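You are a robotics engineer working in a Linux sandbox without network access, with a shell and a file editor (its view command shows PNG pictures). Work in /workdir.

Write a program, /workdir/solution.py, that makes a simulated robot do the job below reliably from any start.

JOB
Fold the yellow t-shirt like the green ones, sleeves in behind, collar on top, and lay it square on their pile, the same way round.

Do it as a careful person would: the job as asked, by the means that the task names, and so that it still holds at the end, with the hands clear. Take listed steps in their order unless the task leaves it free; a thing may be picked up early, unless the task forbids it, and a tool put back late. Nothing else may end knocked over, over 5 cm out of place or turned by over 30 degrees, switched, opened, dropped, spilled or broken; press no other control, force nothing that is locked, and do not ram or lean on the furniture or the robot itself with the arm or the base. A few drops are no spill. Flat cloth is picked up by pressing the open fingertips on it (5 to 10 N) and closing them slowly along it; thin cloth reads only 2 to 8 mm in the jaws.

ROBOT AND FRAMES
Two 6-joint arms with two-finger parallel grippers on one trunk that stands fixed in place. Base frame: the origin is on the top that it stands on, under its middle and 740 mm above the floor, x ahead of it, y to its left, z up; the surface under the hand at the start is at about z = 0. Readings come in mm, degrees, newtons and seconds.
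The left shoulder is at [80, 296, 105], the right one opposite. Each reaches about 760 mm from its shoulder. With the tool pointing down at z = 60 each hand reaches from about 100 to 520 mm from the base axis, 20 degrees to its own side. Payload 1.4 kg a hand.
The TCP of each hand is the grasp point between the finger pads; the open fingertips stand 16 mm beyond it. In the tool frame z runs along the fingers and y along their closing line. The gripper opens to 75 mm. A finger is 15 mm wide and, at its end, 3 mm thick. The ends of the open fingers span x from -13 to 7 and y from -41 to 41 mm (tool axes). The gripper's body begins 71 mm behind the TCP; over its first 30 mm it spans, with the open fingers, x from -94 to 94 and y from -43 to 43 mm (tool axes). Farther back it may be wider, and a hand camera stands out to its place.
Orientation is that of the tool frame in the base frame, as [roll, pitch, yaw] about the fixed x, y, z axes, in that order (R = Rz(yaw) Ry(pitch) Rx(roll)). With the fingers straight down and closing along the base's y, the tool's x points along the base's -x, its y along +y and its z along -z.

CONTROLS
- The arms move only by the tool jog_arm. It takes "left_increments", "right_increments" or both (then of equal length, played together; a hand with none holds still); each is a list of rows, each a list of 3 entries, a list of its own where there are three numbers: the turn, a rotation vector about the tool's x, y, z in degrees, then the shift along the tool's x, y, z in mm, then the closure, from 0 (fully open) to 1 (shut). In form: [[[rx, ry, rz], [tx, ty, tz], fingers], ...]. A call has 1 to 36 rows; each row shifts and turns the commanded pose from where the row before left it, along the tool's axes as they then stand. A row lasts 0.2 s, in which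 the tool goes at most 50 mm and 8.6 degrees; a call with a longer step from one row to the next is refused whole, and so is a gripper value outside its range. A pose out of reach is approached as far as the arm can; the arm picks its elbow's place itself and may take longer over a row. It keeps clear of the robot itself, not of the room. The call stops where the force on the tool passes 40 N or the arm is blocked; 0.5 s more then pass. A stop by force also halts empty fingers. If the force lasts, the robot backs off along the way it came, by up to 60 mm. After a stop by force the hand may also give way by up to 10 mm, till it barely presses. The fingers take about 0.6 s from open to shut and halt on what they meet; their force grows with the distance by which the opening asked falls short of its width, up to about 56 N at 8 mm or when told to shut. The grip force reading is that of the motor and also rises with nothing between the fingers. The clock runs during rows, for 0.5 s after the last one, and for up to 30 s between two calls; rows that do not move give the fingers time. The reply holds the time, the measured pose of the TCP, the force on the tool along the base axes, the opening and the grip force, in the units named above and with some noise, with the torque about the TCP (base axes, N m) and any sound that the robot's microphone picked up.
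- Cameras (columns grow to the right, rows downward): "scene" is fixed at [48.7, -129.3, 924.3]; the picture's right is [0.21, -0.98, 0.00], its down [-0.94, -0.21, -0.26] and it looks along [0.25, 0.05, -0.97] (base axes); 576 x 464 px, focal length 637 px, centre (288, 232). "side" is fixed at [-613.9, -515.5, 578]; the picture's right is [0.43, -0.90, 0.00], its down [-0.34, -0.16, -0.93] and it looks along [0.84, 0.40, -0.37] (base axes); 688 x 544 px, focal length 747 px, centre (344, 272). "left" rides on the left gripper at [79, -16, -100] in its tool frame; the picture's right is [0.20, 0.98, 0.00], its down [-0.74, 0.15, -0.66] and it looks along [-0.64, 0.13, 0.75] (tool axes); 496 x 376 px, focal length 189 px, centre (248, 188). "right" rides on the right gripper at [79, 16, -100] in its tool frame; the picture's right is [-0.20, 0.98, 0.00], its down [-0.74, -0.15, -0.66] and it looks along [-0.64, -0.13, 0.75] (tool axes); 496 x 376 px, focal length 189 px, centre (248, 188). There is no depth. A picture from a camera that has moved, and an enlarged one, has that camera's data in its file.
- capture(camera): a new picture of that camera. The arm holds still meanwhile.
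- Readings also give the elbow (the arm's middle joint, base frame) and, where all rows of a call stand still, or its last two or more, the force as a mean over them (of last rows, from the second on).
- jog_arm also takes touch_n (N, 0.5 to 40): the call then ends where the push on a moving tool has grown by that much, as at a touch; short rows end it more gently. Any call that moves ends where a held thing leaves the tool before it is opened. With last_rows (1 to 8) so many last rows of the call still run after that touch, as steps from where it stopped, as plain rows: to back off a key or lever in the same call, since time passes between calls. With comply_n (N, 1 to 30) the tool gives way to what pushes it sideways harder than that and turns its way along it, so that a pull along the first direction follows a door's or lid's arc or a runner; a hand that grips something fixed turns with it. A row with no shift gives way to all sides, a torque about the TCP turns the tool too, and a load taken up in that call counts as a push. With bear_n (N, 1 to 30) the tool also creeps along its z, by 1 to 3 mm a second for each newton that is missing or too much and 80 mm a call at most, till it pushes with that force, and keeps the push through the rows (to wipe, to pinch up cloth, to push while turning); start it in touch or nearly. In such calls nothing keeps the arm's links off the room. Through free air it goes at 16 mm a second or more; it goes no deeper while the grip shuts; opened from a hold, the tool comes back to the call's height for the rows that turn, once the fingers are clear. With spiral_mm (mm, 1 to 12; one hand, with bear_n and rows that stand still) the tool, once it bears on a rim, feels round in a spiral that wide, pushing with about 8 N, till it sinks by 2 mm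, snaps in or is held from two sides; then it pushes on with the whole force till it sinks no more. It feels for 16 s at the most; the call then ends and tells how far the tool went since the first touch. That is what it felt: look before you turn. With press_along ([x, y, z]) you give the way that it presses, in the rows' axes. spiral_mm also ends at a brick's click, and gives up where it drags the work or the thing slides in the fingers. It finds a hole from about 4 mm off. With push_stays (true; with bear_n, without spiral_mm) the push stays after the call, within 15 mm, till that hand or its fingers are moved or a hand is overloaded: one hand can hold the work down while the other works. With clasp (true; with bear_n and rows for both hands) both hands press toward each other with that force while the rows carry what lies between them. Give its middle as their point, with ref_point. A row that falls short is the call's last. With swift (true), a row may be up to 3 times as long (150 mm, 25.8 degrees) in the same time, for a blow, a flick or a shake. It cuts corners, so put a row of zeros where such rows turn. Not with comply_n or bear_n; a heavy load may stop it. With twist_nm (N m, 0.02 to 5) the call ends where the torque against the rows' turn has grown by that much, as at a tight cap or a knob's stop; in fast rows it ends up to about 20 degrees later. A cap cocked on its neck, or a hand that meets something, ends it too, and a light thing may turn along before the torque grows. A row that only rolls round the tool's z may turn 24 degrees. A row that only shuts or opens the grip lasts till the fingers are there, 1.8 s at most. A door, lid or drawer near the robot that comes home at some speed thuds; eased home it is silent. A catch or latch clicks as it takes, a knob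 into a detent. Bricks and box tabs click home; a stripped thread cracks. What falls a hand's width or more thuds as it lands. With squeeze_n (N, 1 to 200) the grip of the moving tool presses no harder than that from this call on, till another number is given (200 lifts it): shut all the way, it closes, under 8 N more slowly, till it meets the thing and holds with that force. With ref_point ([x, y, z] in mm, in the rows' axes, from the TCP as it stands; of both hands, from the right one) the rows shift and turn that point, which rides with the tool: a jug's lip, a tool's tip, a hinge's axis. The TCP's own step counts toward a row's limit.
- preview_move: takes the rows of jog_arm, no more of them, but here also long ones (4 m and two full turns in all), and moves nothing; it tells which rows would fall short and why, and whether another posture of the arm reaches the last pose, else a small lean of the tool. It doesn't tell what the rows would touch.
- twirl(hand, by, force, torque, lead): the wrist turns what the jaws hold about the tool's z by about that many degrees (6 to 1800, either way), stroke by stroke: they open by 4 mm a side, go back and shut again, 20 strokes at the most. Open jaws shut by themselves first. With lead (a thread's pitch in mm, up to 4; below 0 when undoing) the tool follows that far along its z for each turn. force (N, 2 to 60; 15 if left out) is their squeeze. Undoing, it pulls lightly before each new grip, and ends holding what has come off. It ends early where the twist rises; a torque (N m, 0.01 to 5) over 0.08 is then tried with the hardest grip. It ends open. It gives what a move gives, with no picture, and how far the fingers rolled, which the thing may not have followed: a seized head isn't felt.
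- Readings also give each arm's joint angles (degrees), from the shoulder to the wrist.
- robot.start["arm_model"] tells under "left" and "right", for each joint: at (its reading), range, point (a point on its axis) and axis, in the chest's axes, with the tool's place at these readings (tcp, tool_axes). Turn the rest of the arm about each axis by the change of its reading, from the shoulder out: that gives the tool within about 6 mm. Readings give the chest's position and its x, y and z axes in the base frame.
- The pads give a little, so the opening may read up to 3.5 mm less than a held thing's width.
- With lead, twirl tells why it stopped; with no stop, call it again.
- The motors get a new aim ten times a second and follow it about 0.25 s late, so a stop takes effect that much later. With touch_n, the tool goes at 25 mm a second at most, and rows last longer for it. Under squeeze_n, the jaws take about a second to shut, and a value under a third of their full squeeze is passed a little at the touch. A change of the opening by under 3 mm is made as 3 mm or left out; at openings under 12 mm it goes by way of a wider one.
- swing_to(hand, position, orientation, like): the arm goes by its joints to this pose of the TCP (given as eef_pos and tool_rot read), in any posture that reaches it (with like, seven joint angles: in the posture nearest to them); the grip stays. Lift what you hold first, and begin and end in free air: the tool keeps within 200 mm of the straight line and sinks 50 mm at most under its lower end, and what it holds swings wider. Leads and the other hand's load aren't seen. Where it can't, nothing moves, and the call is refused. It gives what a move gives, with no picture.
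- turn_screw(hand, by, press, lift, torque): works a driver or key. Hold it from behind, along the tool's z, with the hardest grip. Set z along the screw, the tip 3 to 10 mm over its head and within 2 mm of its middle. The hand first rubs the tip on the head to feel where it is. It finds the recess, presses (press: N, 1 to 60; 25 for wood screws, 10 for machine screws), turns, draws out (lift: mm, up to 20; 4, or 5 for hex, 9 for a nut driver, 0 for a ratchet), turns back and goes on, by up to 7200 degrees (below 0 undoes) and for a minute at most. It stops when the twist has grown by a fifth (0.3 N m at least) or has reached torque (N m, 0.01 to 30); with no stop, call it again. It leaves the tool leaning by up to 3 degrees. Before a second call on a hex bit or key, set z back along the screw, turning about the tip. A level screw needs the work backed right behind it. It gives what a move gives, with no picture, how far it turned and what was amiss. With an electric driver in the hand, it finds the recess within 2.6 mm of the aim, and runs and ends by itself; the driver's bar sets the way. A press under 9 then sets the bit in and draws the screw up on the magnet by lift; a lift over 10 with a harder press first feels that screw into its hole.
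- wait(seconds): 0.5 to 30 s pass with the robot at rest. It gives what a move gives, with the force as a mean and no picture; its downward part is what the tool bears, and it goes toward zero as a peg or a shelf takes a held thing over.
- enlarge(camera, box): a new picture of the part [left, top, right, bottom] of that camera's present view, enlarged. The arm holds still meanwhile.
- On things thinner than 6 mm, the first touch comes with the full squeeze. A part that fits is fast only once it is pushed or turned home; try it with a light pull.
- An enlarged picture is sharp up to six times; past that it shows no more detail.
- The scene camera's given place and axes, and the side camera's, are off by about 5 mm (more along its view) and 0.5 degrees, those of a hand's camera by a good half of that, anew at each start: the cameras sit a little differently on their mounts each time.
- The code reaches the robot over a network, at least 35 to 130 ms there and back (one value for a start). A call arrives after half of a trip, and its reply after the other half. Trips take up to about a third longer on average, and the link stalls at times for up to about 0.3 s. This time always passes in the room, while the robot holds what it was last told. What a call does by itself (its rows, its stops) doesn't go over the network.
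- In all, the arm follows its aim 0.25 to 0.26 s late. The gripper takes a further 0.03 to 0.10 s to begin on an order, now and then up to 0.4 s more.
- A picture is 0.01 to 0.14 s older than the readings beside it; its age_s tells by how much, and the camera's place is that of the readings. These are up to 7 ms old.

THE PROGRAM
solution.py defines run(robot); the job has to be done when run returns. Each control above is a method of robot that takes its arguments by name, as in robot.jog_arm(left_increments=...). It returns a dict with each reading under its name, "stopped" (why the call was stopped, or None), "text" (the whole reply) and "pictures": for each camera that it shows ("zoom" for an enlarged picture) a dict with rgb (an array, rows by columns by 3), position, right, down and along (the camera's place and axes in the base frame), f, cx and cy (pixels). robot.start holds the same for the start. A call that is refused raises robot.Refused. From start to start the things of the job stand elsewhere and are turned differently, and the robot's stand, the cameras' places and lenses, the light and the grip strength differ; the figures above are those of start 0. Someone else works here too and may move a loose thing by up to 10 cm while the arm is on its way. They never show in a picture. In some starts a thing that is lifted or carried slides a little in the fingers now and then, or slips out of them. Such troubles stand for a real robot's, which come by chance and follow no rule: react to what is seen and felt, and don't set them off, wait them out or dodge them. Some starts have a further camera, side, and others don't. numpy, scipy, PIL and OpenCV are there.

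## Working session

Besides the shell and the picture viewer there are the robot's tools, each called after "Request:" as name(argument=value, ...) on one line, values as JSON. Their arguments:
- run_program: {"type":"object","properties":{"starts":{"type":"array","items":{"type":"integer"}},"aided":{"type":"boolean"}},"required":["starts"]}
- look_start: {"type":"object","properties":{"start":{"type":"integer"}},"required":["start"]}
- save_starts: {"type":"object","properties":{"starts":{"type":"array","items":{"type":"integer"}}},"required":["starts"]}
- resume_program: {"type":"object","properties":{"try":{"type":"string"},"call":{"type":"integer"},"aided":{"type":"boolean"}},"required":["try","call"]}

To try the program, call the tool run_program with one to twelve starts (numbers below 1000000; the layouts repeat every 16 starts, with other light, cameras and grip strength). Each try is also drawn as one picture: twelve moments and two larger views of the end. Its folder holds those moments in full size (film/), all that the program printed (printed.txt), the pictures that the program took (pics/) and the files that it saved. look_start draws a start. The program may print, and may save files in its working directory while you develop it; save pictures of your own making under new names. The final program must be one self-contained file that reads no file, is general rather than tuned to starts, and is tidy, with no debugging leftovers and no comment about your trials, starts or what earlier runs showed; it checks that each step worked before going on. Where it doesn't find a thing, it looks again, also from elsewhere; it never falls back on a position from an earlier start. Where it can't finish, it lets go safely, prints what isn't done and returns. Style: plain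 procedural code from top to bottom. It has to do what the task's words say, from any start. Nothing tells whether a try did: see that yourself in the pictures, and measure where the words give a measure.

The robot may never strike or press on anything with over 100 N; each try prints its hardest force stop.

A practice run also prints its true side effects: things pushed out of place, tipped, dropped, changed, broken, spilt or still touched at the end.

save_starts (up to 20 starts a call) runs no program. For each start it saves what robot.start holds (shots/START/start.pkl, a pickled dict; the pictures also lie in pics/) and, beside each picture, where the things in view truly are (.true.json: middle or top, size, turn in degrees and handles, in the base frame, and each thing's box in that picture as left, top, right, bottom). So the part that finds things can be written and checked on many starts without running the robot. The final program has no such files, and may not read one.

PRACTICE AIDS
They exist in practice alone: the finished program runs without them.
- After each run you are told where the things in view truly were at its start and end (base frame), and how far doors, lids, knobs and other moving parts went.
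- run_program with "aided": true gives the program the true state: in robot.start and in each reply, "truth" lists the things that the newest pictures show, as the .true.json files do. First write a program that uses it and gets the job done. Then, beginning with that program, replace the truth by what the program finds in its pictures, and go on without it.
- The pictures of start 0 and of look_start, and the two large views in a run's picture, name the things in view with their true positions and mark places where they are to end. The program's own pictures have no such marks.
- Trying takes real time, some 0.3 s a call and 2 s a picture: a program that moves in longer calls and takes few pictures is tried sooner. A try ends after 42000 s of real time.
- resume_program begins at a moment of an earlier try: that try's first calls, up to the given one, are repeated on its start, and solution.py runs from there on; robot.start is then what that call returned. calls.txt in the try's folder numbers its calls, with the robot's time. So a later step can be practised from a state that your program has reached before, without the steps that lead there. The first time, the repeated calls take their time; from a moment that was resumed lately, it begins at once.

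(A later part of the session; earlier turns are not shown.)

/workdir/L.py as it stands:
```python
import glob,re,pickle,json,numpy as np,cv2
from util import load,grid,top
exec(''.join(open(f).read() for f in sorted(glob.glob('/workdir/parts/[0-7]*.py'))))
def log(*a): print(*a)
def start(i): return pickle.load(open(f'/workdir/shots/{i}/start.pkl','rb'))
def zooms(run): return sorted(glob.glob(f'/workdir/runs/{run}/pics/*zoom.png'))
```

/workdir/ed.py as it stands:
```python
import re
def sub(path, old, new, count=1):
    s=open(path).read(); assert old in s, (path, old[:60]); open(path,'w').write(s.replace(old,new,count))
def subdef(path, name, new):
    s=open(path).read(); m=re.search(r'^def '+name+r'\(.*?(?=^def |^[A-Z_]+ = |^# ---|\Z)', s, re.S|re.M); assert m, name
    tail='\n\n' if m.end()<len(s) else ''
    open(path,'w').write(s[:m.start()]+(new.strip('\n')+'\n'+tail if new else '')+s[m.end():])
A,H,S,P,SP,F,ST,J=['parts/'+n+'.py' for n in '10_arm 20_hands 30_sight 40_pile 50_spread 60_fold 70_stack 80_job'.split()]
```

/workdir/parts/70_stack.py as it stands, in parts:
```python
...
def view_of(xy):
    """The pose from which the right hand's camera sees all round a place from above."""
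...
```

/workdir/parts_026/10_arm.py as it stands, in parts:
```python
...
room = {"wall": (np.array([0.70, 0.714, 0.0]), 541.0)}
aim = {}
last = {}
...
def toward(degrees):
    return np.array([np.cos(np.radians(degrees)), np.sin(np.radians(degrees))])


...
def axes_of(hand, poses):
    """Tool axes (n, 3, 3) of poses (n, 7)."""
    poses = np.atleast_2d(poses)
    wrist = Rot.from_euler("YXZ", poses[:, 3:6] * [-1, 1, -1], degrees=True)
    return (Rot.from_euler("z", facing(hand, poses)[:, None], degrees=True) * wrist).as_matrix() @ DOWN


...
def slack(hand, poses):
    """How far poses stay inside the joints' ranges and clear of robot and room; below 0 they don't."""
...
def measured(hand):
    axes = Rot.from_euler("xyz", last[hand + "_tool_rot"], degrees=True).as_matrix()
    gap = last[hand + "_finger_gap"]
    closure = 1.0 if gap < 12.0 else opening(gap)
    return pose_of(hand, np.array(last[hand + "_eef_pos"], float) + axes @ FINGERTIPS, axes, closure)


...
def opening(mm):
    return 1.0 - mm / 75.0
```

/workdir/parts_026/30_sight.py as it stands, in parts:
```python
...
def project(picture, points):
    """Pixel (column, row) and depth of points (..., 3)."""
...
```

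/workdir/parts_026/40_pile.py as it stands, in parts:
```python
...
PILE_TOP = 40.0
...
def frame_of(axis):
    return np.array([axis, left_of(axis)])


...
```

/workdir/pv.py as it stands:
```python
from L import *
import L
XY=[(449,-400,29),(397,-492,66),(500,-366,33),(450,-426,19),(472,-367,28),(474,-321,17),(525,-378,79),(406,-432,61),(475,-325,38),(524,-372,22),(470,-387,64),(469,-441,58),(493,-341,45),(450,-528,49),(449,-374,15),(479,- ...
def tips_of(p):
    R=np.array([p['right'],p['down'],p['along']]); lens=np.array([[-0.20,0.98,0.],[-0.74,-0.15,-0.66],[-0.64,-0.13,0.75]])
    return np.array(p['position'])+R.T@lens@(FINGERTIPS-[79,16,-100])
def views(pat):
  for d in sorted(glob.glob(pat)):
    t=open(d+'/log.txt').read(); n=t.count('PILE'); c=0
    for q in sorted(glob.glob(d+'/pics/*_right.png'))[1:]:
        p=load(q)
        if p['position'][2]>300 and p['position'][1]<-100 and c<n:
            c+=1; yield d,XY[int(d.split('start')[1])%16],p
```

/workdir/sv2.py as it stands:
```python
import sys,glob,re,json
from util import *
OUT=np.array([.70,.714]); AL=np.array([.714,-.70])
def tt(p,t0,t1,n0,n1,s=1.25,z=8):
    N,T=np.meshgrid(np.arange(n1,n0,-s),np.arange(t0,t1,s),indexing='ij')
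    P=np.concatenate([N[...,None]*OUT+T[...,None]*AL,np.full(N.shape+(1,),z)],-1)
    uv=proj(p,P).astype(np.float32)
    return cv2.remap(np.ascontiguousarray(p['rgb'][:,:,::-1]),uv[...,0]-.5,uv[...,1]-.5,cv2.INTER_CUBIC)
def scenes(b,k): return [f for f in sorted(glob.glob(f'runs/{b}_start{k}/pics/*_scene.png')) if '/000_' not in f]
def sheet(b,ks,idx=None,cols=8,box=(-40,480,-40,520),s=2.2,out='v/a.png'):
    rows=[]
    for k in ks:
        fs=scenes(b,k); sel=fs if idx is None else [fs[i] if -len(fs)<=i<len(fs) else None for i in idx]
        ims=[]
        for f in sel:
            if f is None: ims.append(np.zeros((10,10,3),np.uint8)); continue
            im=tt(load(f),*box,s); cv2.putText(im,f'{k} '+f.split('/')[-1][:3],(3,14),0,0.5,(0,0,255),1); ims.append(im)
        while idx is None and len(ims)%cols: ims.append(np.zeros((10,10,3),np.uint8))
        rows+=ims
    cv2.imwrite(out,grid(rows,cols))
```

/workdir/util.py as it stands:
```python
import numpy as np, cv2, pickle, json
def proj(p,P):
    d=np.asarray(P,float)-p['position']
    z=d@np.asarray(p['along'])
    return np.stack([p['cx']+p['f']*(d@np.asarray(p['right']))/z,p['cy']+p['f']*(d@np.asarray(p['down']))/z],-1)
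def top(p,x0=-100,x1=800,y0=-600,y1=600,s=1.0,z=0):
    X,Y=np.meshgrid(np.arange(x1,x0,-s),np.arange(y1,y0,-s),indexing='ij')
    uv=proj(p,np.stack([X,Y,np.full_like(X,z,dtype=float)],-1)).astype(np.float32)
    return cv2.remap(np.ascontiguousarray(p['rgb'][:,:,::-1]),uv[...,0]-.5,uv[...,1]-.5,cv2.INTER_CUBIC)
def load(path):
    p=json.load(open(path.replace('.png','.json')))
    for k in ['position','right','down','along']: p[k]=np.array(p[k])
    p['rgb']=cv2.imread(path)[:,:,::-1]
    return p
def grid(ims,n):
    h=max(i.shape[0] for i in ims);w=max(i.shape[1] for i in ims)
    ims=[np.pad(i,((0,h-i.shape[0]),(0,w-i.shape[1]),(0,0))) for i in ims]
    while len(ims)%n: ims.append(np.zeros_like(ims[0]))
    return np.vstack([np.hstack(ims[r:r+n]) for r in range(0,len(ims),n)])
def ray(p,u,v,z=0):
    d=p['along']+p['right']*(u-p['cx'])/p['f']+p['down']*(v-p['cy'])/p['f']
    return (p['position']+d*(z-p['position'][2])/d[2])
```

View /workdir/v/a.png

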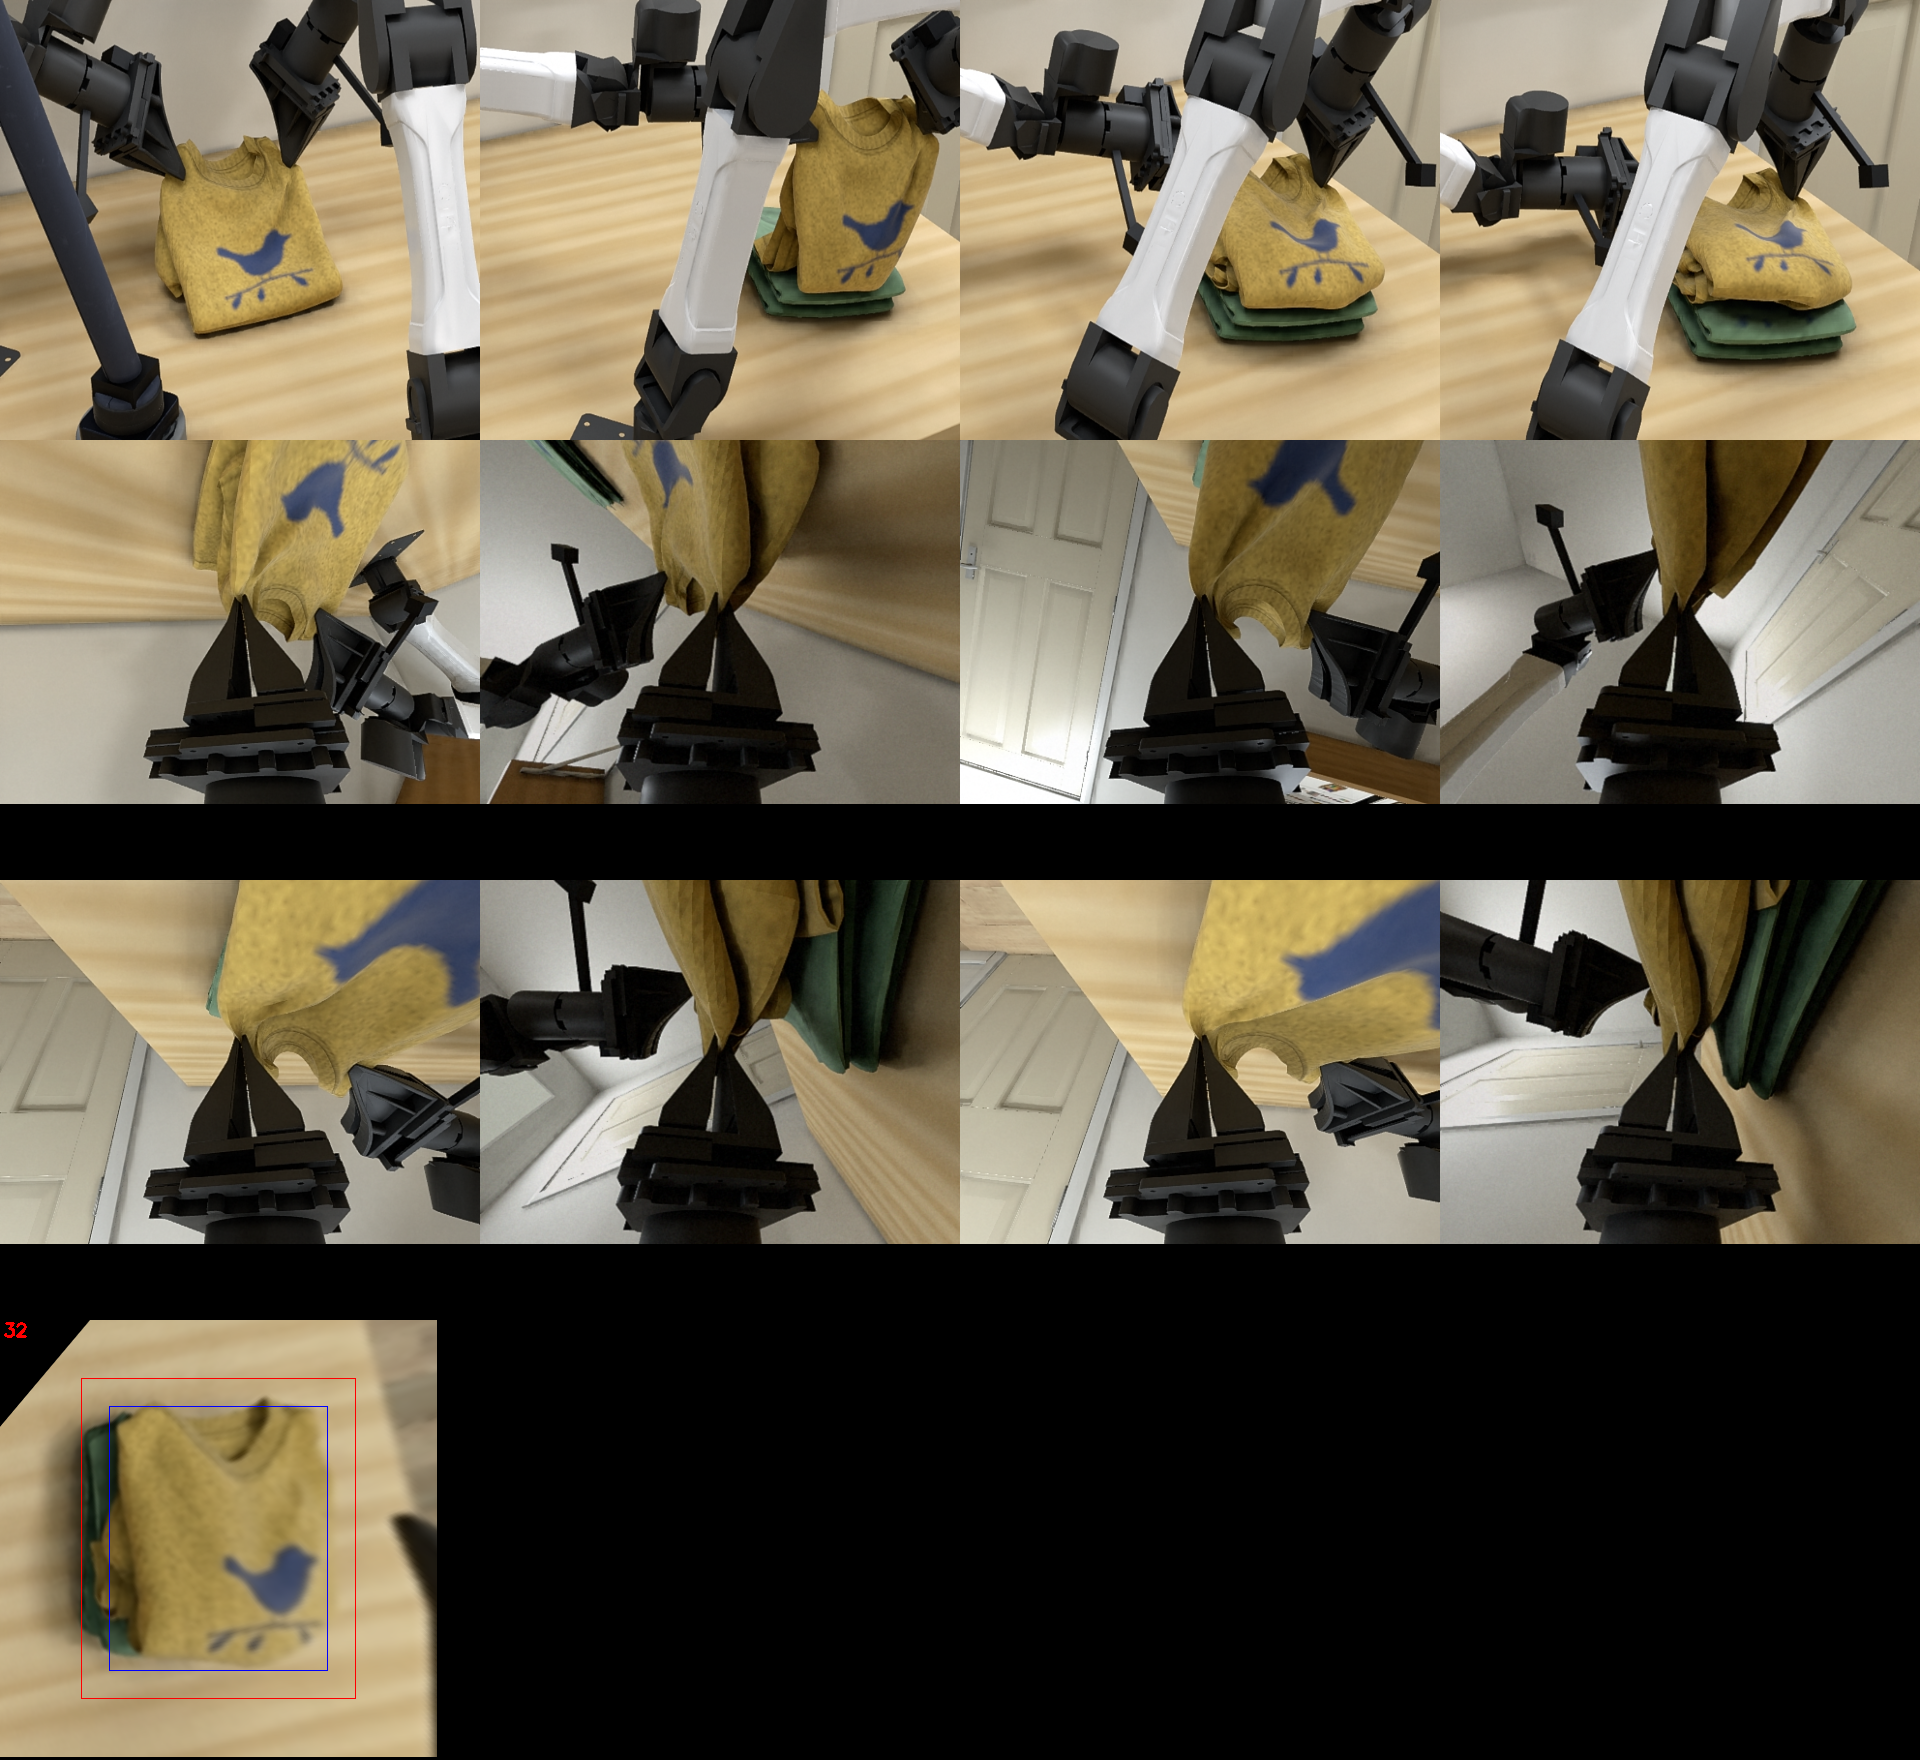

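```bash
cd /workdir && ls runs/028_start32/pics | grep png | tr '\n' ' '; python - <<'E'
from sv2 import *
d='runs/028_start32/pics/'
fs=sorted(glob.glob(d+'*.png'))
sc=[f for f in fs if 'scene' in f]
i=fs.index(sc[-2])
sel=[f for f in fs[i+1:i+8] if 'left' in f or 'right' in f][2:4]
ims=[cv2.resize(cv2.imread(f)[40:300,100:400],(750,650),interpolation=cv2.INTER_CUBIC) for f in sel]
ims.append(tt(load(sc[-2]),90,330,110,370,0.4,15))
ims.append(cv2.resize(cv2.imread(sc[-1]),(750,604)))
print(sel)
cv2.imwrite('v/a.png',grid(ims,2))
E
```

```text
072_scene.png 076_scene.png 077_side.png 078_right.png 079_scene.png 082_left.png 088_right.png 091_right.png 094_zoom.png 095_right.png 096_left.png 097_scene.png 099_zoom.png 100_right.png 101_left.png 105_scene.png 107_right.png 109_right.png 113_left.png 119_right.png 123_zoom.png 124_right.png 125_left.png 126_scene.png 128_zoom.png 129_right.png 130_left.png 132_zoom.png 133_right.png 134_left.png 137_zoom.png 138_right.png 139_left.png 144_right.png ['runs/028_start32/pics/113_left.png', 'runs/028_start32/pics/119_right.png']
```

View /workdir/v/a.png

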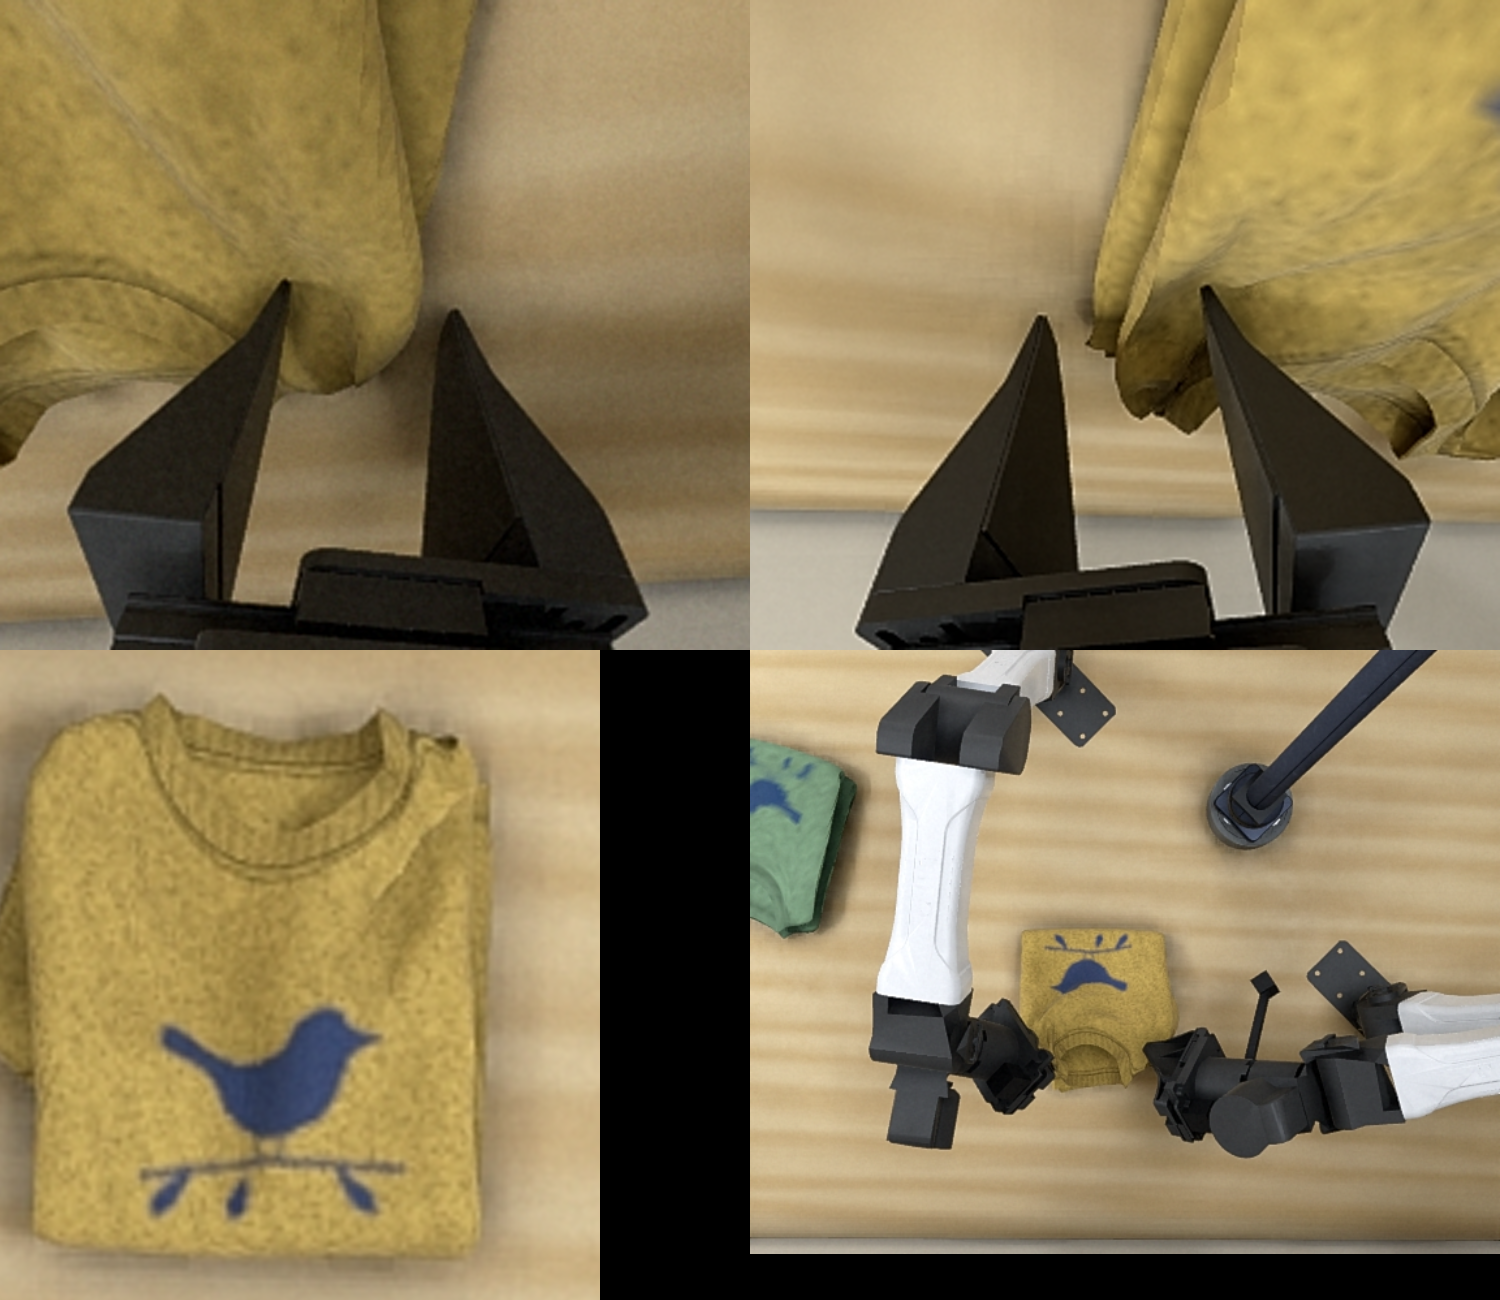

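```bash
cd /workdir && python - <<'E'
from L import *
from pv import XY
for d in sorted(glob.glob('runs/019_start*')+glob.glob('runs/02*_start*')):
    t=open(d+'/log.txt').read(); k=int(d.split('start')[1]); x,y,h=XY[k%16]
    m=re.findall(r'PILE \S+ \[([^\]]*)\] \S+ True',t); c=re.findall(r'corner \[([^\]]*)\]',t)
    if not m or not c: continue
    p=np.array(m[-1].split(),float); c=np.array(c[0].split(),float); F=frame_of(toward(h))
    e=F@(p[:2]-[x,y]); print(d[5:],e.round(),round(p[2]-h,1),(e+c).round(),p[3:])
E
```

```text
019_start32 [25. -5.] -0.6 [9. 1.] [ 0.1 -3.7 15.3]
019_start33 [-5. -4.] 1.8 [ 3. -1.] [-0.8  0.3 18.9]
019_start34 [14. -4.] -3.1 [ 1. -5.] [-0.1 -1.8  9.9]
019_start35 [-0. -9.] -1.6 [3. 1.] [-0.6 -1.  18.4]
019_start38 [ 3. -5.] 1.9 [ -5. -19.] [0.3 2.3 8.5]
019_start39 [  6. -16.] -0.3 [ 3. -1.] [ 0.8 -0.9  6.5]
019_start40 [14. -0.] -2.5 [ -2. -12.] [  0.8   3.9 -11. ]
019_start42 [-2. -6.] 1.4 [-1. -5.] [-1.2  2.3 11.5]
019_start43 [11. -4.] 2.5 [10.  2.] [ 1.7 -2.2 22.5]
020_start32 [23. -4.] -0.6 [10. -2.] [ 0.2 -3.2 16.4]
021_start32 [ -0. -10.] 0.8 [ 9. -4.] [-3.3  0.2 11.9]
022_start32 [-0. -9.] 0.9 [ 9. -4.] [-3.1  0.3 13.2]
023_start32 [-0. -9.] 0.9 [ 9. -5.] [-3.1  0.3 13.2]
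024_start32 [  0. -10.] 0.6 [10. -5.] [-3.2  0.2 12.9]
025_start32 [26. -6.] -0.5 [11. -2.] [ 0.  -3.8 14.8]
028_start32 [ 0. -9.] 0.8 [10. -3.] [-3.1  0.3 13.3]
```

```bash
cd /workdir && cat > vw.py <<'E'
from L import *
from pv import XY
S=start(0); last.update(S); aim['right']=measured('right')
axes,picture=axes_of('right',aim['right'])[0],S['pictures']['right']
room["right lens"] = {**picture, "position": (np.asarray(picture["position"], float) - aim["right"][:3]) @ axes, **{k: np.asarray(picture[k], float) @ axes for k in ("right", "down", "along")}}
def cam(p): return p[:3]+axes_of('right',p)[0]@room['right lens']['position']
if __name__=='__main__':
  import time
  for k,(x,y,h) in enumerate(XY):
    t=time.time(); p=view_of(np.array([x,y],float)); c=cam(p)
    print(k,p[:6].round(),'cam local',(frame_of(toward(h))@(c[:2]-[x,y])).round(),c[2].round(),round(time.time()-t,2))
E
python vw.py
```

```text
0 [ 299. -450.  290.   45.    0.  -90.] cam local [-272.   72.] 360.0 0.1
1 [ 297. -492.  290.   45.  -15.  -90.] cam local [-60. 207.] 372.0 0.09
2 [ 450. -266.  290.   45.  -15.   90.] cam local [ 18. 231.] 366.0 0.09
3 [ 350. -426.  290.   45.  -15.  -90.] cam local [-206.   68.] 372.0 0.09
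4 [ 422. -267.  290.   45.  -15.   90.] cam local [ -3. 232.] 366.0 0.09
5 [ 374. -371.  290.   45.  -15.  -90.] cam local [-227.   -8.] 372.0 0.09
6 [ 475. -278.  290.   45.  -15.   90.] cam local [182. 145.] 366.0 0.09
7 [ 306. -432.  290.   45.  -15.  -90.] cam local [-99. 193.] 372.0 0.09
8 [ 375. -375.  290.   45.  -15.  -90.] cam local [-214.   75.] 372.0 0.09
9 [ 474. -272.  290.   45.  -15.   90.] cam local [-24. 231.] 366.0 0.09
10 [ 320. -437.  290.   45.    0.  -90.] cam local [-189.  209.] 360.0 0.09
11 [ 369. -441.  290.   45.  -15.  -90.] cam local [-115.  184.] 372.0 0.09
12 [ 443. -241.  290.   45.  -15.   90.] cam local [ 58. 224.] 366.0 0.09
13 [ 350. -528.  290.   45.  -15.  -90.] cam local [-120.  179.] 372.0 0.09
14 [ 399. -274.  290.   45.  -15.   90.] cam local [-53. 226.] 366.0 0.09
15 [ 429. -264.  290.   45.  -15.   90.] cam local [ 84. 217.] 366.0 0.09
```

```bash
cd /workdir && python - <<'E'
from ed import *
subdef(ST,'view_of','''
def view_of(xy, radius=165.0):
    """The pose from which the right hand's camera sees all round a place, as straight from above as it can."""
    steps = np.arange(-200.0, 201.0, 40.0)
    ranges = (xy[0] + steps, xy[1] + steps, np.arange(230.0, 451.0, 55.0), np.arange(15.0, 76.0, 15.0), np.arange(-45.0, 46.0, 15.0),
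              np.arange(-105.0, 106.0, 35.0), (opening(14.0),))
    poses = np.stack(np.meshgrid(*ranges, indexing="ij"), -1).reshape(-1, 7)
    axes, lens = axes_of("right", poses), room["right lens"]
    rim = np.array([[*(xy + radius * toward(a)), PILE_TOP] for a in np.arange(0.0, 360.0, 30.0)])
    pixels, depth = project(lens, (rim - poses[:, None, :3]) @ axes)
    column, row = np.abs(pixels[..., 0] - lens["cx"]), pixels[..., 1] - lens["cy"]
    seen = (depth > 50.0) & (column < lens["cx"] - 20.0) & (row > 15.0 - lens["cy"]) & (row < np.minimum(1.3 * column - 55.0, 70.0))
    sight = poses[:, :3] + axes @ lens["position"] - [*xy, PILE_TOP]
    cost = 25.0 * (~seen).sum(1) + np.degrees(np.arccos(sight[:, 2] / np.linalg.norm(sight, axis=1)))
    poses = poses[np.argsort(cost + 0.02 * np.abs(poses[:, 5]) + 0.05 * np.abs(poses[:, 4]))[:10000]]
    return poses[np.argmax(slack("right", poses) >= 4.0)]
''')
E
python vw.py; python - <<'E'
import cv2
im=cv2.imread('/workdir/runs/028_start32/pics/144_right.png')
import numpy as np
for c in range(0,250,3):
    for s in (-1,1): cv2.circle(im,(248+s*c,int(188+min(1.3*c-55,70))),1,(0,0,255),-1)
cv2.imwrite('/workdir/v/a.png',cv2.resize(im,None,fx=2,fy=2))
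E
```

```text
0 [ 369. -400.  450.   60.   15.  105.] cam local [-104.  136.] 548.0 0.5
1 [ 357. -492.  340.   45.    0.  105.] cam local [66. 80.] 449.0 0.46
2 [ 460. -366.  340.   45.  -15. -105.] cam local [-135.   46.] 437.0 0.46
3 [ 410. -426.  450.   60.   15.  105.] cam local [-85. 105.] 548.0 0.38
4 [ 432. -367.  340.   45.  -15. -105.] cam local [-138.   36.] 437.0 0.38
5 [ 434. -401.  340.   45.   15.  105.] cam local [-95.   6.] 459.0 0.41
6 [ 485. -378.  340.   45.  -15. -105.] cam local [-59. 130.] 437.0 0.38
7 [ 366. -432.  340.   45.    0.  105.] cam local [49. 97.] 449.0 0.38
8 [ 435. -405.  340.   45.   15.  105.] cam local [-86.  39.] 459.0 0.38
9 [ 484. -372.  340.   45.  -15. -105.] cam local [-141.   20.] 437.0 0.37
10 [ 430. -387.  340.   45.  -15. -105.] cam local [-87. 114.] 437.0 0.38
11 [ 429. -441.  340.   45.    0.  105.] cam local [ 41. 102.] 449.0 0.46
12 [ 453. -421.  340.   45.   15.  105.] cam local [-79.  50.] 459.0 0.38
13 [ 410. -528.  340.   45.    0.  105.] cam local [40. 95.] 449.0 0.37
14 [ 409. -374.  340.   45.  -15. -105.] cam local [-143.    7.] 437.0 0.36
15 [ 439. -364.  340.   45.  -15. -105.] cam local [-115.   84.] 437.0 0.37
```

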